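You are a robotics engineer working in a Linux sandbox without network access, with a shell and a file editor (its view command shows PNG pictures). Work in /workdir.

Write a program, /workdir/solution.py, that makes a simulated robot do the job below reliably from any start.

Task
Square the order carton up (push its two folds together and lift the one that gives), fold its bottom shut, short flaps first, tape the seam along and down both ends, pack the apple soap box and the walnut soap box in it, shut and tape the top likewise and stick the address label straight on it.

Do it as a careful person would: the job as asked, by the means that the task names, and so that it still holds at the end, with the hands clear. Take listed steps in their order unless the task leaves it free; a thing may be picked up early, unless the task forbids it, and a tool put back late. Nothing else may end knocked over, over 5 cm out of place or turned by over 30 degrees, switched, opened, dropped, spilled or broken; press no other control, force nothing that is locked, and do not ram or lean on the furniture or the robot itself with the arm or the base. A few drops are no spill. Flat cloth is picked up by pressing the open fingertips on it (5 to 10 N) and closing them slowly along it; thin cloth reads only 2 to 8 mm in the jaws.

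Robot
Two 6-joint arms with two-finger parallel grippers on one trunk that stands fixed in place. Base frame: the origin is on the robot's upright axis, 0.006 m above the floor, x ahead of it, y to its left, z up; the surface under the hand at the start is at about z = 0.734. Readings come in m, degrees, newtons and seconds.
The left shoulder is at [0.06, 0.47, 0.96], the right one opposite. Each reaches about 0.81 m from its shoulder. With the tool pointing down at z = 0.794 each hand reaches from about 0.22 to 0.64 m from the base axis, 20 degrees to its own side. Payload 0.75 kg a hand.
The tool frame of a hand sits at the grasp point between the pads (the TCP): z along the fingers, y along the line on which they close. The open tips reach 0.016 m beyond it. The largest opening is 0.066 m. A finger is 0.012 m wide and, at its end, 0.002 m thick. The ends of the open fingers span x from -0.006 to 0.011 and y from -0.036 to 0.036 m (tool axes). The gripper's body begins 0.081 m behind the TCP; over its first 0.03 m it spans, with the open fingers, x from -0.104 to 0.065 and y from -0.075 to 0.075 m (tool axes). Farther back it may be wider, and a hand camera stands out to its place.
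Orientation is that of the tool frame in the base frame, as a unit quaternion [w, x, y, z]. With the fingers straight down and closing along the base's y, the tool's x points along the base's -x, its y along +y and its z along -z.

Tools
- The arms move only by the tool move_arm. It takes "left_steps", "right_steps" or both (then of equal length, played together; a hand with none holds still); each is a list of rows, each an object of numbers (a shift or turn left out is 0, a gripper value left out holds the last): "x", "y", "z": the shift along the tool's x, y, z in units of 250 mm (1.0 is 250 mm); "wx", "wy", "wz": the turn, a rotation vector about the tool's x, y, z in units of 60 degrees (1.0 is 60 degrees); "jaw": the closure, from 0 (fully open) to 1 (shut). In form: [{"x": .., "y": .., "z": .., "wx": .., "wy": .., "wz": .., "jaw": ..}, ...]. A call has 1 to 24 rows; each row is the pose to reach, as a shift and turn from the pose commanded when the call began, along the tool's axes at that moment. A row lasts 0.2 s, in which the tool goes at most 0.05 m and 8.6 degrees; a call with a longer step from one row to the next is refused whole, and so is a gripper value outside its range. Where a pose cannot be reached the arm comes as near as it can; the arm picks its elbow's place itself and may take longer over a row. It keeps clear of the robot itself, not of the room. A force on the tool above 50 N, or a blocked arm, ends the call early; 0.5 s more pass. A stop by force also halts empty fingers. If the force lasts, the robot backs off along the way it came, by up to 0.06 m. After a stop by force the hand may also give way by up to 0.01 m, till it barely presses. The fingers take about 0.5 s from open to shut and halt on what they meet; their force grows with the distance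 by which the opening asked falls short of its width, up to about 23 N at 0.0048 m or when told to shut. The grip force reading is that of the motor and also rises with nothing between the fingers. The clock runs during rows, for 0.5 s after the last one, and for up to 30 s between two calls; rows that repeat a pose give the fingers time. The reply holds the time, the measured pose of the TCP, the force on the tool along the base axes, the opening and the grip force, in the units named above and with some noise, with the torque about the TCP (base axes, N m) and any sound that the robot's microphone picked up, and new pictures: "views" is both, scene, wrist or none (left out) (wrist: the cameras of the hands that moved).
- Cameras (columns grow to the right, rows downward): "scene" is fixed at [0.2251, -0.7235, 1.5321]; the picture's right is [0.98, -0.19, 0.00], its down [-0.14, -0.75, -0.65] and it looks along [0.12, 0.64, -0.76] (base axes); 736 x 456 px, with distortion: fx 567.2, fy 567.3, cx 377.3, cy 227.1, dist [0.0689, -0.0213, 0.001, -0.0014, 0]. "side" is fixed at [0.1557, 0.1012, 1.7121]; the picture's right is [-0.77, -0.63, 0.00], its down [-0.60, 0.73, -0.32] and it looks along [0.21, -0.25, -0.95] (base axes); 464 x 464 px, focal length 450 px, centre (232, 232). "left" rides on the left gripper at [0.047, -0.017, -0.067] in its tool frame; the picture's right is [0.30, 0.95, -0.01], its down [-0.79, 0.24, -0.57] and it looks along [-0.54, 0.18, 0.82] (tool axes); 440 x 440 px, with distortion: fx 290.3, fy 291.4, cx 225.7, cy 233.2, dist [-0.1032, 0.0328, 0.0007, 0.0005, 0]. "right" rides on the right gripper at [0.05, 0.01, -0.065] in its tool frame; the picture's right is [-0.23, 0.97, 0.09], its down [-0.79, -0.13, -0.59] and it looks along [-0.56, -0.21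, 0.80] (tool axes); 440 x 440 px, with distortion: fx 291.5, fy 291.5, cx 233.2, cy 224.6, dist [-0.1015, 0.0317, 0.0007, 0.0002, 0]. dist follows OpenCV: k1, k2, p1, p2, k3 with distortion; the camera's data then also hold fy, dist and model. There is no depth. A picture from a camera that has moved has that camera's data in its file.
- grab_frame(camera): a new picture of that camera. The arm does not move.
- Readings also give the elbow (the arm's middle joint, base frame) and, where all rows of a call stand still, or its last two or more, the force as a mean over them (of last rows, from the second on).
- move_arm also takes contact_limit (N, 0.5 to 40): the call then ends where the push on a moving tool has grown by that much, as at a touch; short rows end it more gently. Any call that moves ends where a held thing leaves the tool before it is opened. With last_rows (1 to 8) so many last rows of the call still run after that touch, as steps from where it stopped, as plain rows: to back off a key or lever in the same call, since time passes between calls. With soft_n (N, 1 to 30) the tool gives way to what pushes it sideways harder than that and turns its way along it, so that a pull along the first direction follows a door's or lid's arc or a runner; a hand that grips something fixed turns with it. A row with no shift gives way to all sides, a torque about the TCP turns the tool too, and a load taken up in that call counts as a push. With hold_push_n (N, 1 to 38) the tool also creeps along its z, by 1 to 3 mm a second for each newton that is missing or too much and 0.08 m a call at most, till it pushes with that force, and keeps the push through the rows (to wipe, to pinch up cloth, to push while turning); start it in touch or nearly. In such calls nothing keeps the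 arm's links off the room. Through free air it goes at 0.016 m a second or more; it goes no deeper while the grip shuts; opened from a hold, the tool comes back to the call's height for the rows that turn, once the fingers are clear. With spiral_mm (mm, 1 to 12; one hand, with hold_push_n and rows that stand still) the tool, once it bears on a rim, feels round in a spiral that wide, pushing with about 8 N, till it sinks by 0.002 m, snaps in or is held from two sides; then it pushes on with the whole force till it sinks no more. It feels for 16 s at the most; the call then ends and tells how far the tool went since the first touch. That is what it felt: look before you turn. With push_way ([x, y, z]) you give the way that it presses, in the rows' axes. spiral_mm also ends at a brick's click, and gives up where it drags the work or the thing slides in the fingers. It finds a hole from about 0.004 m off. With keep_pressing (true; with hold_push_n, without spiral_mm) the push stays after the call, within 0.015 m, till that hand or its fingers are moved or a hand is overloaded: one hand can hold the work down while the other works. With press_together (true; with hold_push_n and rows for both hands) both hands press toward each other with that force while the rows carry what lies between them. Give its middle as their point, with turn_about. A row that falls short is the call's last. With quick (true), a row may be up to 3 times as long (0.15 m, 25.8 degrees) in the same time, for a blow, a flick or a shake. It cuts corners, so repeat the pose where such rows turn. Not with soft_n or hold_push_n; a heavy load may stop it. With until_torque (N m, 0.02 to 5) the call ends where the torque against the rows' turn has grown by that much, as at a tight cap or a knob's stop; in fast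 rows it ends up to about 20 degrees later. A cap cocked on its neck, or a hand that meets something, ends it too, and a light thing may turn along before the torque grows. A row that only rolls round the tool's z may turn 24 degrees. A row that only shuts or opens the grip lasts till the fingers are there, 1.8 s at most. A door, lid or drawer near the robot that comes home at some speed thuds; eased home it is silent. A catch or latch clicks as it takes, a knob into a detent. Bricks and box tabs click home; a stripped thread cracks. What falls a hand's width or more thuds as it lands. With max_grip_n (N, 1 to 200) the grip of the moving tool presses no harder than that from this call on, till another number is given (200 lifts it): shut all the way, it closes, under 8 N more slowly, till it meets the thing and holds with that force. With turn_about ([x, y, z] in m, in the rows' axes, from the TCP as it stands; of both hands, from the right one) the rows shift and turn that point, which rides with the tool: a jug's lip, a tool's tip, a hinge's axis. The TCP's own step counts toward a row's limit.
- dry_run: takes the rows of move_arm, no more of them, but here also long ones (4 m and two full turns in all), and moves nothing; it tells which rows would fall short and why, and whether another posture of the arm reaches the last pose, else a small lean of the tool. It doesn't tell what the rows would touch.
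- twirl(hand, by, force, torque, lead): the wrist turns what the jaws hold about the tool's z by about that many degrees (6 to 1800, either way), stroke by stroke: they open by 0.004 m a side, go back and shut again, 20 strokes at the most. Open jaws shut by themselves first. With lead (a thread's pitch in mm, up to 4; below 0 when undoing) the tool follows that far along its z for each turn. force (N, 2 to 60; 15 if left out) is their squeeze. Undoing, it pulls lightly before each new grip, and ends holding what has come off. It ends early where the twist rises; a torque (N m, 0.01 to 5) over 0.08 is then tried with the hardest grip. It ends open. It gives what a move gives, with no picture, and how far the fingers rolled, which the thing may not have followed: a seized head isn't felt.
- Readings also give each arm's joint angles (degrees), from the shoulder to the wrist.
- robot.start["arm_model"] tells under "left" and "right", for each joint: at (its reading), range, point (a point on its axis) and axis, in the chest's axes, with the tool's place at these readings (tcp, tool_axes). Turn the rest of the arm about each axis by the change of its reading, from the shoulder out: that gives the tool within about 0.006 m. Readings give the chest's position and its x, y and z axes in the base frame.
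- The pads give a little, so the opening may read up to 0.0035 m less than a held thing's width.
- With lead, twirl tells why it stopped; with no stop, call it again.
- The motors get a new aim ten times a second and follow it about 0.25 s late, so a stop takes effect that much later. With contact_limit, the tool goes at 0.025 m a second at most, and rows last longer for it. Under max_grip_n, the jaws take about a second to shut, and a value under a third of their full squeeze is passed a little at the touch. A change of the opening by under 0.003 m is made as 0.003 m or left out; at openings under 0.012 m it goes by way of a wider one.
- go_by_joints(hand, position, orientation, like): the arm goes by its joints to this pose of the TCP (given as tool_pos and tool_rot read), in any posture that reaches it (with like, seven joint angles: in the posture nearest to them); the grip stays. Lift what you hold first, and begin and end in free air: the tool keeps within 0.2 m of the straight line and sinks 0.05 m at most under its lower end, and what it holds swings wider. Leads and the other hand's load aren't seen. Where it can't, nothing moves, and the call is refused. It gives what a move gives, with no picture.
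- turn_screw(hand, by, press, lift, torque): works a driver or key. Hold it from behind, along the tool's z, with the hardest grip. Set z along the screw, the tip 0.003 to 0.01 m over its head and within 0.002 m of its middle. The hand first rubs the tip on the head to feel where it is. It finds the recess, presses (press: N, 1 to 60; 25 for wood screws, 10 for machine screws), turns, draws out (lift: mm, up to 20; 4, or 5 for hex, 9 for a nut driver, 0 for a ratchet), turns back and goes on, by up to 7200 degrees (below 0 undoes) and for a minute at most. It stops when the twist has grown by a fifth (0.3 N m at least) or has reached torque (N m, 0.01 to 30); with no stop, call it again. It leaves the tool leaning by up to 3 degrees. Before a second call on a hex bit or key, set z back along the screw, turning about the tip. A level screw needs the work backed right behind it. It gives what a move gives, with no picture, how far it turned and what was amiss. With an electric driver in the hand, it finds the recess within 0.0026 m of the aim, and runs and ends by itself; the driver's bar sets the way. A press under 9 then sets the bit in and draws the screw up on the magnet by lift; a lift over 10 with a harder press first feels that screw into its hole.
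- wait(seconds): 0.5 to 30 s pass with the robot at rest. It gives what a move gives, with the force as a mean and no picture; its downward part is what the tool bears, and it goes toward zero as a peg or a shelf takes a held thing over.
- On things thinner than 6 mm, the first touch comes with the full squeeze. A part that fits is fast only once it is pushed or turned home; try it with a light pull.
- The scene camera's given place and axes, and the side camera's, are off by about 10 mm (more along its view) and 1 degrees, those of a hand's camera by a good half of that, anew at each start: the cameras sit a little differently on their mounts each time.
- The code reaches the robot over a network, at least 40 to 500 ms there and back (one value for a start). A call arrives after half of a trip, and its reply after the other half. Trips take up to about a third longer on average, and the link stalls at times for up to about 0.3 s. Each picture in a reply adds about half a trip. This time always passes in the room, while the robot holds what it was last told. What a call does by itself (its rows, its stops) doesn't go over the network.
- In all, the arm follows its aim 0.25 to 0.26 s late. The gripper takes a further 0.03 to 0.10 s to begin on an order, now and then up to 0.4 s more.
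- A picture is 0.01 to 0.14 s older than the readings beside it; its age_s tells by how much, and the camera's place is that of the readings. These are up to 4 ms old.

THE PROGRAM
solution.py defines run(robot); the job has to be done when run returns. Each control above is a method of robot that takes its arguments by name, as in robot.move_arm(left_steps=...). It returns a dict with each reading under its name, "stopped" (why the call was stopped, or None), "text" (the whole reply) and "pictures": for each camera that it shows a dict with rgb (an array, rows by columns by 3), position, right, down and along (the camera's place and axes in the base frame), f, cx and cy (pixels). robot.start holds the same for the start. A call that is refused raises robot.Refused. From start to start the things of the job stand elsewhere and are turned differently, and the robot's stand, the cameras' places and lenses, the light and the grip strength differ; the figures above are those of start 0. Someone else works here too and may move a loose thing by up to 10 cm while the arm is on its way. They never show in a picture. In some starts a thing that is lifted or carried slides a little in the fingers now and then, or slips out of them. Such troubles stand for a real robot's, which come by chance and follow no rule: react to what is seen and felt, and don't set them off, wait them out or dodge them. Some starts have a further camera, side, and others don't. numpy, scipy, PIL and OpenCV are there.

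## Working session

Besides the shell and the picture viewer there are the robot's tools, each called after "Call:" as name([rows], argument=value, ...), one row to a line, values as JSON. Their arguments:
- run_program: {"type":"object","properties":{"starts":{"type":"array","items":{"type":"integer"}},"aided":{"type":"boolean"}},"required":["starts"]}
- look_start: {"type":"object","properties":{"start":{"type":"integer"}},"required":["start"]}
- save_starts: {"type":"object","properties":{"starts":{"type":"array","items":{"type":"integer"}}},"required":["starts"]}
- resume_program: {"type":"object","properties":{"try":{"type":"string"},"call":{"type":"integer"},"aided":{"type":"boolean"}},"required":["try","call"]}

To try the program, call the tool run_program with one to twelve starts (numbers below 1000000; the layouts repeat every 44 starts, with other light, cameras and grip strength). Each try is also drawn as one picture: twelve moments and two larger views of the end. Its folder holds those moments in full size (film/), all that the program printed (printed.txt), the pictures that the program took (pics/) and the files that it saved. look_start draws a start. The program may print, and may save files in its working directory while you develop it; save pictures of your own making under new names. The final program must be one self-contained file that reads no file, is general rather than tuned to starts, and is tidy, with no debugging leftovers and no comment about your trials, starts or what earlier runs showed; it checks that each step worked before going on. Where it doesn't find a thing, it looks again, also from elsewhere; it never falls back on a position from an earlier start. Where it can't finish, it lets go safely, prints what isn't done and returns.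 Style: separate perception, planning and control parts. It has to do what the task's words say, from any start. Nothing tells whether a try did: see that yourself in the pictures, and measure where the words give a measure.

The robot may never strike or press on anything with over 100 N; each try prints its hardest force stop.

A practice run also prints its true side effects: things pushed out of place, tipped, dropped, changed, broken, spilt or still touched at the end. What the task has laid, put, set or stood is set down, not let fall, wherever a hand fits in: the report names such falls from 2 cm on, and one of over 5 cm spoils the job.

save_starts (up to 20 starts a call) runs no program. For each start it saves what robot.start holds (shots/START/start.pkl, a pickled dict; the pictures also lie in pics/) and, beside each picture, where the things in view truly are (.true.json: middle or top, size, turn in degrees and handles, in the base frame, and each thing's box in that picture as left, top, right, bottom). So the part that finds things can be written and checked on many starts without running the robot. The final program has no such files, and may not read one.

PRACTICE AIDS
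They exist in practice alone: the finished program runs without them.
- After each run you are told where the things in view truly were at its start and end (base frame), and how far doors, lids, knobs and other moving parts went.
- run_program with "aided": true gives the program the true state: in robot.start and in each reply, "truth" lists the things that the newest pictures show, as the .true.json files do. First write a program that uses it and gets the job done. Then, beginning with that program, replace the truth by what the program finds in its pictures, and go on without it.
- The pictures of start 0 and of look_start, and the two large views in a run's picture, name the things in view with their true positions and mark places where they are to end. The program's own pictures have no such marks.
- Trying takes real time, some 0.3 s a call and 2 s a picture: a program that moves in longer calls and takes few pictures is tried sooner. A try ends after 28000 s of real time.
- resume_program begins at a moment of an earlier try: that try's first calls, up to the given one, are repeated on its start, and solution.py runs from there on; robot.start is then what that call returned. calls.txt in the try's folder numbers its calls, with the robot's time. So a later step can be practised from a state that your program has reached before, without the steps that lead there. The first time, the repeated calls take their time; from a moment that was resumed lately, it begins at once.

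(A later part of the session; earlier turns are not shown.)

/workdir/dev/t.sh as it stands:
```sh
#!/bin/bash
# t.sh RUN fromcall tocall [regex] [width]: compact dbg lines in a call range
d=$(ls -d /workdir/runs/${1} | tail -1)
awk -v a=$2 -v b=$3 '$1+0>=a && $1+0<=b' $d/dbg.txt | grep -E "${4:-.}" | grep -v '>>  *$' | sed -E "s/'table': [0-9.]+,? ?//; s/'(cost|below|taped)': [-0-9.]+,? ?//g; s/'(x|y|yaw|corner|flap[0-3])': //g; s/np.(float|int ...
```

```bash
cd /workdir && cat src/65_skills.py; cat build.sh; cat dev/harness.py 2>/dev/null | head -150; ls dev
```

```text
# ======================================================================================
# Planning: the motions of the job
# ======================================================================================

def tool_at(point, R, aside=0.0):
    """The tool's pose when the point lies at its fingertips, so far aside along its y."""
    return pose(point - R @ [0, aside, TIP], R)


def leaning(toward, degrees):
    """The direction of fingers that point down while the hand leans this way."""
    return -UP * cos(degrees) - toward * sin(degrees)


def backed(T, distance):
    return T @ pose(-distance * UP)


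def moving(thing, hand, side, lean, goal, height, tilt=0, turn=0, along=0.0):
    """The fingers take a soap box, or the tape gun's handle, across its width, so far along from the usual place.

    The hand leans toward its shoulder; it may also tilt across, and stand turned against the thing, which then gives way.
    Phases: down to it; over to the goal; up again.
    """
    ahead, across = (axis * np.sign(axis @ (Arm(hand).shoulder - thing.place)) for axis in thing.T[:3, :2].T)
    spot = apply(thing.T, thing.hold) + along * ahead
    grasp, twisted = tool_at(spot, axes(leaning(ahead, lean) - across * sin(tilt), side * across)), about(spot, UP, turn)
    there, pull = goal.T @ inverse(thing.T) @ grasp, thing.drag * unit(goal.place - thing.place + 1e-9)
    cost = goal.cost + 0.005 * abs(lean) + 0.05 * (abs(tilt) + abs(turn)) + 15 * abs(along) + 15 * height
    motion = Motion(hand, shifted(twisted @ grasp, 0.05 * UP), thing.gap, thing.solids(), cost=cost)
    motion.breadth = thing.breadth
    motion.to(twisted @ grasp, work=thing.solids().at(twisted), step=0.012).then().by(height * UP, gap=0, force=pull, step=0.012, carry=True)
    motion.to(shifted(there, height * UP), step=0.008 if thing.drag else 0.02, carry=True).to(there, force=0, step=0.008, carry=True)
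    return motion.then().by(0.05 * UP, gap=thing.gap)


MOVING_GUN = dict(make=moving, hand=["right"], side=(1, -1), lean=(0, 15, 30, -15), tilt=(0, -10), height=[0.002])
MOVING_SOAP_PLAINLY = dict(make=moving, hand=["left"], side=(1, -1), lean=(0, 20, 35), height=[0.008])
MOVING_SOAP = dict(MOVING_SOAP_PLAINLY, hand=HANDS, lean=(0, 20, 35, 50, -25), tilt=(0, 10, -10, -20), turn=(0, 15, -15), along=(0, 0.022, -0.022))


def nudging(thing, hand, way, far, lean, roll):
    """Two fingertips push a soap box or the flat carton along the table by one of its sides. Phases: down; push; off."""
    ahead = heading(thing.yaw + way)
    side = apply(thing.T, thing.hold) - (thing.size[way % 180 // 90] / 2 + 0.01 - 0.012 * sin(lean)) * ahead
    touch = tool_at(side + 0.007 * abs(sin(lean)) * UP, axes(leaning(-ahead, lean), roll * np.cross(ahead, UP)))
    motion = Motion(hand, shifted(touch, 0.05 * UP - 0.01 * ahead), min(thing.size[1] - 0.024, OPEN), thing.solids(), cost=0.01 * abs(lean))
    motion.by(-0.05 * UP, step=0.012).then().to(touch).by(far * ahead, force=1.2 * ahead, step=0.008, carry=True)
    return motion.then().by(-0.01 * ahead, force=0).by(0.05 * UP)


NUDGING = dict(make=nudging, hand=HANDS, lean=(20, 0, 38, -20), roll=(1, -1))


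def sliding(carton, along, lean, roll, goal):
    """A pad of each hand takes a fold of the flat carton, and they slide it to the goal. Phases: down; slide; off."""
    outward = np.outer([-1, 1], carton.T[:3, 0])
    folds = apply(carton.T, [(-LENGTH / 2, along, 0.003), (LENGTH / 2 + WIDTH, along, 0.005)])
    touch = [tool_at(fold, axes(leaning(out, degrees), side * out), side * OPEN / 2)
             for fold, out, degrees, side in zip(folds, outward, (lean, 15), (roll, -1))]
    motion = Motion(HANDS, shifted(touch, 0.008 * outward + 0.05 * UP), OPEN, carton.solids(), cost=4 * abs(along) + 0.01 * lean)
    motion.by(-0.05 * UP, step=0.01).then().to(touch, force=-5 * outward, rows=5)
    motion.to(goal.T @ inverse(carton.T) @ touch, step=0.008, turn=2, carry=True)
    return motion.then().by(0.008 * outward, force=0, rows=3).by(0.05 * UP)


SLIDING_CHOICES = dict(along=(0, 0.04, -0.04, 0.1, -0.1), lean=(12, 28, 44), roll=(1, -1))
SQUARING_PUSH = np.array([(10, 16, 2), (20, 8, 2), (30, 5, 1), (60, 3, -0.5), (90, 3, -1.5)]).T  # at a corner angle: in and up (N)


def squaring(carton, along, lean, swing, roll, until, raised=0.0):
    """The left fingertips stop the one fold while the outer pad of the right hand pushes the other toward it and lifts it.

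    A first, short stroke pushes on the cut edge of the upper wall, where the flat carton gives. The second takes that
    fold from below; then the right hand's inner fingertip takes over on top, the left hand gives way before the fold
    pinches it, and the walls are pressed far over, so that they spring back to about square.
    Phases: down beside the folds; push and lift a little; on to the end; off.
    """
    u, v = carton.T[:3, :2].T
    out, short, foot = rotation(UP, swing) @ -u, until <= 60, carton.place + along * v

    def fold(corner):
        return foot + (LENGTH / 2 + WIDTH * cos(corner)) * u + (CARD + WIDTH * sin(corner)) * UP

    def stop(away=0 * UP):
        return tool_at(foot - (LENGTH / 2 + 0.003) * u + 0.001 * UP + away, axes(leaning(out, lean), roll * out))

    def pushing(corner, clear=0.0, above=0.0, hard=1.0):
        offset = (0.0011 + raised) * UP if short else (CARD * sin(corner) - 0.012 * min(cos(corner), 0.36)) * u - (0.012 + CARD * cos(corner)) * UP
        pad = tool_at(fold(corner) + offset + clear * u + above * UP, axes(leaning(u, 20), -u), -OPEN / 2)
        push, lift = (np.interp(corner, SQUARING_PUSH[0], row) for row in SQUARING_PUSH[1:])
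        forces = np.array([push * u - UP * np.interp(corner, (30, 60), (4, 1)), lift * UP - push * u]) * hard * (not clear)
        return dict(T=[stop(above * UP - clear / 2 * u), pad], force=forces, work=carton.changed(corner=corner).solids())

    def pressing(corner, left, tilt=2, force=8):
        tip = tool_at(fold(corner) + 0.005 * UP - 0.059 * u, axes(leaning(u, tilt), -u), OPEN / 2)
        forces = [0 * UP, -force * (UP + u * np.interp(corner, (70, 90, 135), (0.7, 0.35, -0.4)))]
        return dict(T=[stop(left), tip], force=forces, work=carton.changed(corner=corner).solids())

    motion = Motion(HANDS, gap=(0, OPEN), **pushing(carton.corner, 0.012, 0.05), cost=10 * abs(along) + 0.02 * abs(lean - 30) + 0.015 * swing)
    motion.to(**pushing(carton.corner, 0.012), step=0.01).to(force=[-3 * UP, 0 * UP], rows=2).then()
    motion.to(**pushing(carton.corner), rows=10 if short else 5).to(rows=2)
    for corner in (5, 10, 20, 30, 40):
        motion.to(**pushing(max(corner, carton.corner)), step=0.005)
    motion.then()
    for corner in np.linspace(max(50, carton.corner), until, 3):
        motion.to(**pushing(corner), step=0.008)
    if short:
        return motion.then().to(**pushing(40, hard=0), step=0.008).to(**pushing(22, hard=0), step=0.008).to(**pushing(22, 0.012, 0.06))
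    away = 0.143 * UP - 0.066 * u
    motion.to(**pressing(until, 0 * UP, 14), rows=4).to(**pressing(until, 0 * UP, 8), rows=3)
    motion.to(**pressing(until, 0.002 * UP - 0.02 * u, 8), rows=4).to(**pressing(until, away, 8), step=0.03)
    for corner in (80, 90, 100, 110, 120, 130, 137):
        motion.to(**pressing(corner, away, max(87 - corner, 2)), step=0.009)
    motion.then()
    for corner, force in ((120, 5), (105, 4), (92, 3), (80, 1)):
        motion.to(**pressing(corner, away, force=force), step=0.012)
    return motion.by([0 * UP, 0.06 * UP], force=0)


SQUARING_CHOICES = dict(along=(0, -0.03, 0.03), lean=(30, 24, 45), swing=(0, 25), roll=(1, -1), until=[70])
#!/bin/bash
# build.sh final | build.sh [LAST step count] [RESUME ck path] [experiment file]
cd /workdir
if [ "$1" = final ]; then cat src/*.py | grep -v '#D$' > solution.py; else
cat src/*.py dev/harness.py dev/why.py > solution.py
echo "LAST = ${1:-99}; RESUME = '/workdir/${2}'" >> solution.py
[ -n "$3" ] && cat "$3" >> solution.py
[ -n "$2" ] && python -c "
import pickle,sys
exec(open('/workdir/solution.py').read()); n,k,j=pickle.load(open(RESUME,'rb')); print('resume at call',n,'step',k,'clock',j.arms.reading['clock'])"
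fi
python -m py_compile solution.py && wc -l solution.py


# ---- dev harness ----
import pickle, sys, types, traceback, time, glob, os
np.set_printoptions(precision=3, suppress=True, linewidth=200)
_m = types.ModuleType('sol'); sys.modules['sol'] = _m
for _k, _v in list(globals().items()):
    if isinstance(_v, type) and _v.__module__ == Worker.__module__ or _k == 'Worker': setattr(_m, _k, _v)
for _v in list(vars(_m).values()):
    if isinstance(_v, type): _v.__module__ = 'sol'
class Proxy:
    def __init__(s, r): s.r = r; s.start = r.start; s.Refused = r.Refused; s.n = 0; s.truth = {}; s.fresh = set(); s.note(r.start); s.job = None; s.log = open('log.pkl', 'wb'); s.nv = 0
    def note(s, r):
        for t in r.get('truth') or []: n = t['name'].replace('order carton ', ''); s.truth[n] = t; s.fresh.add(n)
    def __getattr__(s, name):
        def call(**k):
            s.n += 1; r = getattr(s.r, name)(**k)
            if name != 'grab_frame': s.fresh = set()
            s.note(r); a = s.job.arms
            if name == 'grab_frame':
                c = k['camera']; pic = dict(r['pictures'][c]); pic['rgb'] = cv2.imencode('.png', pic['rgb'], [cv2.IMWRITE_PNG_COMPRESSION, 1])[1]
                e = dict(n=s.n, cam=c, pic=pic, truth=r.get('truth'), read={k: v for k, v in a.reading.items() if k not in ('pictures', 'text', 'truth')}, force=dict(a.force), things={n: (type(t).__name__, vars(t)) for n, t in s.job.things.items()}, cal=s.job.calibration.x, seats=getattr(s.job.calibration, 'seats', None), cams=s.job.calibration.cameras)
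            else:
                e = dict(n=s.n, call=name, read={k: v for k, v in r.items() if k not in ('pictures', 'truth')}, hands=[h for h in HANDS if h + '_steps' in k])
                if r.get('stopped') or r.get('heard'): D('!', r.get('stopped') or '', r.get('heard') or '')
            pickle.dump(e, s.log); s.log.flush()
            return r
        return call
_dbg = None
def D(*a):
    _dbg.write('%d %.0fs ' % (PX.n, PX.job.arms.reading['clock']) + ' '.join(str(np.round(x, 3) if isinstance(x, float) else x) for x in a) + '\n'); _dbg.flush()
def TR(tag=''):
    T = PX.truth; S = sorted(PX.fresh)
    D('  >>', tag, ' '.join(''.join(w[0] for w in n.replace('back', 'K').split()) + '=%.0f' % T[n]['now'] for n in S if abs(T[n].get('now', 0)) > 2 and n not in ('back wall', 'right wall')), *[(n[:8], T[n]['centre'], T[n].get('yaw'), T[n].get('tilt')) for n in SHOW if n in S])
def ST(*hands):
    a = PX.job.arms
    for h in hands or HANDS: D('  ', h[0], a.pose(h)[:3, 3], 'err', ((a.pose(h) - a.target(h))[:3, 3] * 1e3).round(), '%.0fdeg' % effort(a.pose(h), a.target(h), 9, 1), 'F', a.reading[h + '_wrist_force'], 'gap', a.opening(h))
def DRAW(tag, views, *things):
    ims = []
    for v in views:
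        im = v.rgb.copy(); im[~v.clear, 2] = im[~v.clear, 2] // 2 + 70; P = np.vstack([t.outline().points[v.sees(t.outline(), t.solids())] for t in things]); u = v.project(P)
        lo, hi = np.clip(u.min(0) - 25, 0, v.size - 60).astype(int), np.clip(u.max(0) + 25, 60, v.size).astype(int); sc = 500 / (hi - lo).max()
        im = cv2.warpAffine(im, np.array([[sc, 0, -sc * lo[0]], [0, sc, -sc * lo[1]]]), (500, 500), flags=cv2.INTER_CUBIC)
        for p in (u - lo) * sc:
            if abs(p).max() < 3000: cv2.circle(im, tuple((p * 8).astype(int)), 7, (0, 255, 0), -1, cv2.LINE_AA, 3)
        cv2.putText(im, '%d %s' % (PX.n, tag), (3, 15), 0, .5, (255, 255, 255)); ims.append(im)
    cv2.imwrite('d%03d_%s.jpg' % (PX.n, tag), np.hstack(ims)[:, :, ::-1])
TRUE = {'carton': 'order carton', 'feeder': 'label feeder', 'gun': 'red tape gun', 'apple': 'apple soap box', 'walnut': 'walnut soap box', 'label': 'address label'}
def CMP(name, t, views):
    g = PX.truth.get(TRUE.get(name)); o = ''
    if g and (TRUE[name] in PX.fresh or name == 'feeder'):
        C = t.solids().T[[0, 2], :3, 3] if name == 'carton' else [t.place + UP * g['size'][2] / 2]
        o = ('err', min(((c - g['centre']) * 1e3 for c in C), key=np.linalg.norm).round(), '%.1f' % wrap(t.yaw - g['yaw'], 180))
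    D('  see', name, {k: round(float(v), 3 if k in 'xytable' else 1) for k, v in vars(t).items() if np.isscalar(v)}, 'agr', [(round(float(a), 2), int(n)) for a, n in (agreement(t, [v]) for v in views)], 'res %.2f' % resemblance(t, views), *o); DRAW(name, views, t)
def CK(tag):
    j = PX.job; keep = j.robot; j.robot = j.arms.robot = None; views = vars(j).pop('views', None)
    pickle.dump((PX.n, STEP[0], j), open('ck_%s.pkl' % tag, 'wb')); j.robot = j.arms.robot = keep; D('CK', tag)
    if views is not None: j.views = views
SHOW = ['order carton']; STEP = [0]; TRIES = 3
def run(robot):
    global PX, _dbg
    PX = Proxy(robot); _dbg = open('dbg.txt', 'w'); first = 0; t0 = time.process_time()
    if robot.start['clock'] > 0:
        PX.n, first, job = pickle.load(open(RESUME, 'rb')); job.robot = job.arms.robot = PX
        assert abs(job.arms.reading['clock'] - robot.start['clock']) < 40, (job.arms.reading['clock'], robot.start['clock'])
        if 'left_tool_pos' in robot.start: job.arms.reading = robot.start
    else: job = Job(PX)
    PX.job = job; STEP[0] = first
    try:
        for k, (words, step) in list(enumerate(job.steps()))[first:LAST]:
            STEP[0] = k; D('=====', k, words)
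            for attempt in range(TRIES):
                try:
                    if attempt: job.recover(); CK('%dr%d' % (k, attempt))
                    step(); break
                except (Trouble, robot.Refused) as e:
                    if attempt == TRIES - 1: raise
                    D('TROUBLE', repr(e), [l.name for l in traceback.extract_tb(e.__traceback__)][1:]); print('step', k, repr(e)[:100]); job.look(); TR()
            STEP[0] = k + 1; CK(str(k + 1))
        if 'experiment' in globals(): experiment(job)
    except Exception as e:
        D(traceback.format_exc()); print('FAILED in step', STEP[0], repr(e)[:150])
    print('clock %.0f calls %d cpu %.0f' % (job.arms.reading['clock'], PX.n, time.process_time() - t0))
def STEPWISE(job, motion, *phases, every=1, cams=('scene',)):
    keys = [k for k in motion.keys if k.phase in phases or not phases]
    for i in range(0, len(keys), every):
        m = copy.copy(motion); m.keys = keys[i:i + every]; job.arms.play(m); ST(*motion.hands); [job.view(c) for c in cams]; TR()
base0.py
base1.py
cal0.py
cal1.py
cal2.py
cal3.pkl
cal3.py
cal4.py
cal5.pkl
cal7.pkl
calls.py
calt.py
col.py
d.sh
e.sh
exp_core.py
find1.py
g.sh
harness.py
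kfit.py
lag.py
layouts.pkl
layouts.py
lib.py
m.sh
mock.py
mock0.py
mock_more.py
mockbot.py
mockck.py
mont.py
p.sh
plan.py
rect.py
s.py
s.sh
sub.py
t.sh
t1.py
t2.py
th0.py
th1.py
top.py
u.py
v.py
why.py
```

```bash
cd /workdir; ls runs/070_start6; dev/t.sh 070_start6 280 420 '' 220 | head -80
```

```text
calls.txt
ck_1.pkl
ck_2.pkl
ck_3.pkl
ck_4.pkl
ck_5.pkl
ck_5r1.pkl
ck_5r2.pkl
ck_sq0.pkl
ck_sq1.pkl
d043_carton.jpg
d055_apple.jpg
d055_feeder.jpg
d055_gun.jpg
d055_leaflet.jpg
d055_walnut.jpg
d059_walnut.jpg
d070_walnut.jpg
d074_apple.jpg
d085_apple.jpg
d091_gun.jpg
d104_gun.jpg
d112_carton.jpg
d126_carton.jpg
d136_carton.jpg
d160_carton.jpg
d167_carton.jpg
d193_carton.jpg
d199_carton.jpg
d212_carton.jpg
d218_carton.jpg
d236_carton.jpg
d243_carton.jpg
d256_carton.jpg
d265_carton.jpg
d267_gun.jpg
d269_apple.jpg
d271_feeder.jpg
d275_feeder.jpg
d279_feeder.jpg
d283_feeder.jpg
d285_walnut.jpg
d293_carton.jpg
d309_carton.jpg
d316_carton.jpg
d323_carton.jpg
d325_gun.jpg
d327_apple.jpg
d329_feeder.jpg
d333_feeder.jpg
d335_walnut.jpg
dbg.txt
film
film.png
log.pkl
pics
printed.txt
solution.py
283 see feeder .533 .101 -93.5 agr [(.81 128) (.06 171) (.62 179)] res .66 err [-4 4 ] .5
285 see walnut .322 .312 72.1 agr [(.81 74) (.69 96)] res .76 err [-4 3 -] .1
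285 astray []
287 CK 5r1
287 fold the flaps styles: left: (-1 15 30 .027) right: (-1 30 0 .018) 3.064
293 see carton .406 -.076 141.4 87.4 1.4 93.9 -.4 96.3 agr [(.7 244) (.67 251) (.41 141) (.39 163)] res .79 err [-2 4 -1] .4
302 l [.384 -.047 .937] err [-4 -1 ] 1deg F [-2.3 2.7 13.4] gap .034
302 r [.401 -.099 .935] err [-5 - -7] 1deg F [.4 1.1 5.2] gap .033
304 >> Ktf=-4 fbf=88 ftf=3 lbf=92 lw=87 rbf=93 [.343 -.191 .868] -26.0 90)
309 see carton .387 -.097 141.1 99.3 54.7 93.7 54.6 94.2 agr [(.22 276) (.16 211) (.12 138) (.08 120)] res .71 err [7 24 -1] -10.9
309 see carton .364 -.111 153.1 100.0 55.1 93.7 51.4 95.6 agr [(.53 251) (.46 221) (.23 105) (.16 103)] res .71 err [-1 4 -1] 1.1
316 see carton .379 -.118 151.2 88.1 56.7 92.8 52.7 102.2 agr [(.28 159) (.53 190) (.68 292)] res .94 err [-2 3 -1] -.8
316 flaps [-2.5 92.822 50 102.17 ]
316 >> fbf=50 lbf=92 lw=88 rbf=93 [.342 -.188 .868] -28.0 90)
316 station [.395 -.12 ] 138.0 inf -
316 station [.395 -.12 ] 146.0 inf -
316 station [.395 -.12 ] 130.0 inf -
316 station [.395 -.095] 138.0 inf -
316 station [.42 -.095] 138.0 inf -
316 station [.42 -.12] 138.0 inf -
316 station [.42 -.145] 138.0 inf -
316 station [.42 -.145] 146.0 inf -
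316 station [.42 -.12] 146.0 inf -
316 station [.42 -.145] 130.0 inf -
316 station [.395 -.12 ] 154.0 inf -
316 station [.395 -.095] 130.0 inf -
316 station [.395 -.095] 146.0 inf -
316 station [.37 -.12] 138.0 inf -
316 station [.42 -.12] 130.0 inf -
316 station [.37 -.095] 138.0 inf -
316 station [.37 -.095] 130.0 inf -
316 station [.37 -.12] 130.0 inf -
316 station [.395 -.12 ] 122.0 inf -
316 station [.395 -.145] 138.0 inf -
316 station [.395 -.145] 130.0 inf -
316 station [.37 -.12] 146.0 inf -
316 station [.37 -.095] 122.0 inf -
316 station [.445 -.145] 146.0 inf -
316 station [.37 -.12] 122.0 inf -
316 station [.42 -.095] 146.0 inf -
316 station [.445 -.145] 138.0 inf -
316 station [.42 -.12] 154.0 inf -
316 station [.42 -.145] 154.0 inf -
316 station [.445 -.12 ] 138.0 inf -
316 station [.395 -.145] 146.0 inf -
316 station [.37 -.095] 146.0 inf -
316 station [.445 -.12 ] 146.0 inf -
316 station [.445 -.145] 154.0 inf -
316 station [.42 -.145] 122.0 inf -
316 station [.42 -.095] 130.0 inf -
316 station [.395 -.145] 122.0 inf -
316 station [.445 -.17 ] 138.0 inf -
316 station [.395 -.095] 122.0 inf -
316 station [.395 -.095] 154.0 inf -
316 station [.445 -.17 ] 130.0 inf -
316 station [.445 -.145] 130.0 inf -
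316 station [.37 -.12] 154.0 inf -
316 station [.42 -.12] 122.0 inf -
316 station [.445 -.12 ] 130.0 inf -
316 station [.395 -.07 ] 138.0 inf -
316 station [.395 -.145] 154.0 inf -
316 station [.445 -.12 ] 154.0 inf -
316 station [.37 -.095] 154.0 inf -
316 station [.445 -.17 ] 146.0 inf -
316 station [.445 -.095] 138.0 inf -
316 station [.42 -.095] 154.0 inf -
316 station [.445 -.095] 146.0 inf -
316 station [.345 -.095] 138.0 inf -
316 station [.395 -.07 ] 130.0 inf -
316 station [.42 -.17] 130.0 inf -
316 station [.37 -.07] 130.0 inf -
316 station [.37 -.07] 138.0 inf -
316 station [.42 -.17] 138.0 inf -
316 station [.395 -.07 ] 146.0 inf -
316 TROUBLE Trouble(no place to work on the carton) [shut fold bring move_carton find]
318 >> fbf=50 lbf=92 lw=88 rbf=93 [.342 -.188 .868] -28.0 90)
323 see carton .376 -.116 152.3 86.8 -1.2 91.9 49.6 100.1 agr [(.71 192) (.72 329)] res .96 err [-5 6 -1] .3
325 see gun .416 -.633 60.9 agr [(.86 55) (.86 21)] res 1.00 err [- 4 -] .9
327 see apple .441 .312 -134.1 agr [(.19 96) (.86 74)] res .54 err [-4 4 -] -.1
329 see feeder .534 .099 -93.3 agr [(.06 172) (.63 179)] res .50 err [-3 2 ] .7
```

```bash
cd /workdir && cat src/40_things.py; dev/t.sh 070_start6 236 266 '' 220 | grep -v station | head -30
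```

```text
# ======================================================================================
# Perception: models of the things
# ======================================================================================

class Thing:
    """A thing on the table: x, y and yaw tell where, table how high the table is."""

    local_outline, local_solids, tint, cost = None, None, None, 0.0

    def __init__(self, x, y, yaw, table):
        self.x, self.y, self.yaw, self.table = x, y, yaw, table

    def changed(self, **values):
        other = copy.copy(self)
        vars(other).update(values)
        return other

    @property
    def place(self):
        return np.array([self.x, self.y, self.table])

    @property
    def T(self):
        return pose(self.place, spin(2, np.radians(self.yaw)))

    def moved(self, by, turn=0.0):
        return self.changed(x=self.x + by[0], y=self.y + by[1], yaw=self.yaw + turn)

    def outline(self):
        return self.local_outline.at(self.T)

    def solids(self):
        return self.local_solids.at(self.T)

    def patches(self):
        """Points at which the thing shows its tint."""
        solids = self.solids()
        return np.concatenate([Boxes(solids.T, solids.half * part).corners() for part in (0.85, 0.65)]).reshape(-1, 3)


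LENGTH, WIDTH, HEIGHT, FLAP, CARD = 0.22, 0.15, 0.101, 0.075, 0.004
SHORT, LONG = (1, 3), (0, 2)
HINGES = np.array([HEIGHT / 2, HEIGHT / 2 - CARD] * 2)
WALLS = np.array([LENGTH, WIDTH] * 2)
PANELS = np.array([(w / 2, CARD / 2, h) for w, h in zip(WALLS, HINGES)] + [(w / 2 - 0.003, CARD / 2, FLAP / 2) for w in WALLS] * 2)


class Carton(Thing):
    """The carton, standing. Its own x runs along the seam and its z up.

    Walls 0 to 3 face -y, +x, +y and -x. corner is the angle between walls (90 when square), flap0 to flap3 tell how
    far the upper flaps are folded in, and below how far the lower ones are (0, or 90 when shut).
    """

    tint = (-0.36, -0.08), (-0.62, -0.16), (3.9, 9)
    edges = [Outline.box(half, 0.0105) for half in PANELS]
    local_outline = Outline.joined(edges)
    panel_of = np.repeat(np.arange(12), [len(e.points) for e in edges])
    corner, below, flap0, flap1, flap2, flap3, taped = 90.0, 0.0, 0.0, 0.0, 0.0, 0.0, False

    def folded(self, flaps=SHORT + LONG, angle=90.0):
        return self.changed(**{f"flap{k}": angle for k in flaps})

    @property
    def flaps(self):
        return np.array([self.flap0, self.flap1, self.flap2, self.flap3])

    @property
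    def middle(self):
        """The frame in the middle of the four walls."""
        return self.T @ pose((HEIGHT / 2 + (CARD / 2 if self.below else FLAP)) * UP)

    def walls(self):
        """Frames in the middle of the walls, with y inward."""
        side, turned = WIDTH / 2 * heading(self.corner), np.radians([0, self.corner, 180, 180 + self.corner])
        return self.middle @ pose([-side, LENGTH / 2 * X, side, -LENGTH / 2 * X], spin(2, turned)) @ pose(-CARD / 2 * Y)

    def hinges(self):
        """Frames in the middle of the upper flaps' creases, with x along them and y inward."""
        return self.walls() @ pose(np.outer(HINGES, UP))

    def solids(self):
        walls = self.walls()
        upper = walls @ pose(np.outer(HINGES, UP), spin(0, -np.radians(self.flaps))) @ pose(FLAP / 2 * UP)
        lower = walls @ pose(np.outer(-HINGES, UP), spin(0, np.radians(self.below))) @ pose(-FLAP / 2 * UP)
        return Boxes(np.concatenate([walls, upper, lower]), PANELS)

    def outline(self):
        """The panels' edges; where one panel runs on flat into the next, the edge faces nowhere."""
        T, local = self.solids().T[self.panel_of], self.local_outline
        R = np.swapaxes(T[:, :3, :3], 1, 2)
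        rim, wall, level = local.faces.sum(1), self.panel_of % 4, self.panel_of // 4
        bend = np.where((level == 1) & (rim[:, 2] == 1) & self.taped, 0, 90.0)
        bend = np.where(rim[:, 2] == np.choose(level, [1, -1, 9]), abs(self.flaps[wall]), bend)
        bend = np.where(rim[:, 2] == np.choose(level, [-1, 9, 1]), self.below, bend)
        bend = np.where((level == 0) & (rim[:, 0] == (-1) ** wall), self.corner, bend)
        return Outline((local.points[:, None] @ R)[:, 0] + T[:, :3, 3], (local.along[:, None] @ R)[:, 0],
                       local.faces @ R * (bend > 20)[:, None, None])


class LyingCarton(Carton):
    """The carton lying on wall 0, flat or opened up. x and y tell where that wall's middle is, and yaw points to the
    fold that lifts. Its "upper" flaps are the bottom's."""

    corner = 2.0
    size, hold = (LENGTH + WIDTH, HEIGHT + 2 * FLAP), (WIDTH / 2, 0, 0.003)  # while it is flat

    @property
    def middle(self):
        return self.T @ pose(CARD * UP, spin(0, np.pi / 2)) @ pose(WIDTH / 2 * heading(self.corner))


class Unexplored(Thing):
    """The space that things may fill, as long as they have not been found."""

    local_solids = Boxes.spanning((0.2, 1, -1, 1, 0, 0.09), (0.6, 1, -0.7, 0.4, 0, 0.29))


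class Soap(Thing):
    """A soap box; size is its extent along its own x and y and upward."""

    tints = {"apple": ((-0.07, 0.35), (-1.0, -0.3), (3.9, 9)), "walnut": ((-0.42, -0.14), (0.17, 0.6), (3.5, 9))}
    size = (0.08, 0.054, 0.03)
    hold, drag = (0, 0, 0.015), 0.0  # where the fingertips take it to put it aside, and what pull that needs
    breadth, gap, squeeze, weight = 0.054, OPEN, 12, 1.0  # between the fingers, shut and open; in newtons

    def solids(self):
        return Boxes((self.T @ pose(self.size[2] / 2 * UP))[None], np.array([self.size]) / 2)

    def outline(self):
        box = self.solids()
        return Outline.box(box.half[0], 0.005).at(box.T[0])


class Feeder(Thing):
    """The label feeder; the label sticks out along its -y."""

    tint = (-0.16, 0.12), (-0.12, 0.16), (0, 9)
    top, label_front = 0.0755, -0.083
    local_solids = Boxes.spanning((-0.0595, 0.0595, -0.049, 0.058, 0, 0.073), (-0.038, 0.038, -0.083, -0.049, 0.0735, 0.075))
    local_outline = Outline.joined([Outline.box(local_solids.half[0], 0.007).at(local_solids.T[0]), Outline.polygon(
        [(-0.038, -0.083, 0.0755), (0.038, -0.083, 0.0755), (0.038, 0.031, 0.0755), (-0.038, 0.031, 0.0755)], 0.006)])

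    def patches(self):
        """On its grey top and the white label."""
        return apply(self.T, [(x, y, self.top) for x in spread(0.05, 0.025) for y in spread(0.04, 0.02)])


class Label(Thing):
    """The address label. table is the height of its middle; it slopes down along its y, and droops to one side."""

    tint = (-0.14, 0.1), (-0.15, 0.12), (4.9, 9)
    length, slope, droop = 0.114, 0.0, 0.0
    local_solids = Boxes.spanning((-0.038, 0.038, -0.057, 0.057, -0.001, -0.0002))
    local_outline = Outline.polygon([(-0.038, -0.057, 0), (0.038, -0.057, 0), (0.038, 0.057, 0), (-0.038, 0.057, 0)], 0.004)

    @property
    def T(self):
        return super().T @ pose(R=rotation(X, -self.slope) @ rotation(Y, self.droop))


class Leaflet(Thing):
    """The instruction sheet, which leans back along its y."""

    tint = (-0.12, 0.1), (-0.15, 0.12), (4.9, 9)
    sheet = pose((0, -0.0965, 0), spin(0, np.radians(62.5)))
    local_solids = Boxes.spanning((-0.21, 0.21, 0, 0.297, -0.004, 0)).at(sheet)
    local_outline = Outline.polygon([(-0.21, 0, 0), (0.21, 0, 0), (0.21, 0.297, 0), (-0.21, 0.297, 0)], 0.012).at(sheet)


class Gun(Thing):
    """The tape gun, lying on its side plate. Its x runs from the handle's end to the roller."""

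    tint = (-3, -0.7), (-0.9, 0.3), (0, 9)
    roll, roller = np.array([(0.0393, 0.0104, 0.029), (0.141, -0.049, 0.029)])
    hold, drag = (-0.05, -0.0173, 0.018), 3.0
    breadth, gap, squeeze, weight = 0.022, 0.05, 200, 3.5
    handle = Boxes.spanning((-0.152, -0.022, -0.0285, -0.0061, 0.015, 0.041))
    local_solids = (Boxes(pose(roll - 0.003 * UP, spin(2, np.radians([0, 60, 120]))), np.array([(0.047, 0.027, 0.025)] * 3))
                    + handle + Boxes.spanning((0.11, 0.152, -0.06, -0.022, 0, 0.053)))
    local_outline = Outline.joined([Outline.circle(roll + 0.0235 * UP, 0.0535, 40), Outline.circle(roll + 0.0245 * UP, 0.0371, 36),
                                    Outline.circle(roll + 0.028 * UP, 0.0138, 10), Outline.circle(roller + 0.027 * UP, 0.0125, 10),
                                    Outline.box(handle.half[0], 0.006).at(handle.T[0])])

    def patches(self):
        """On the red handle and the red hub."""
        return Outline.joined([Outline.line((-0.145, -0.0175, 0.035), (-0.05, -0.0175, 0.035), 8),
                               Outline.circle(self.roll + 0.025 * UP, 0.022, 8)]).at(self.T).points


class HeldGun(Gun):
    """The tape gun in the hand. The tool holds its handle at x, y above the side plate, leaning back by yaw."""

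    tool = np.eye(4)

    def __init__(self, yaw):
        self.x, self.y, self.yaw = -0.038, 0.029, yaw

    @property
    def grip(self):
        return pose((self.x, -0.0173, self.y), axes(leaning(-X, self.yaw), -Y))

    @property
    def T(self):
        return self.tool @ inverse(self.grip)
236 see carton .362 -.049 112.0 90.5 -1.9 90.7 -.1 91.1 agr [(.71 176) (.72 181) (.46 122) (.37 135)] res .72 err [-2 4 -1] -.0
236 flaps [-1.93 92.5 -.078 92.5 ]
236 >> lbf=92 lw=90 rbf=93 [.293 -.083 .868] -68.0 90)
236 CK 5
236 ===== 5 shut and tape the bottom
236 move the carton styles: left: ((150) 12 33) right: ((-30) -12 -33) 2.284
243 see carton .362 -.049 112.0 90.2 -.7 92.9 -.2 93.7 agr [(.78 68) (.67 293) (.31 69) (.67 84)] res .83 err [-3 5 -1] -.0
248 spread -.001
249 spread -.001
250 spread .001
251 spread .001
256 see carton .406 -.076 141.3 86.6 -1.3 91.3 -.6 96.2 agr [(.75 121) (.69 343) (.44 83) (.3 79)] res .96 err [-2 5 -1] .3
256 TROUBLE Trouble(no place to work on the carton) [shut fold bring move_carton find]
258 >> lbf=92 lw=87 rbf=93 [.357 -.138 .868] -39.0 90)
265 see carton .408 -.074 141.8 86.9 -1.6 91.1 -.5 97.0 agr [(.58 230) (.57 356)] res .93 err [1 6 -1] .8
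```

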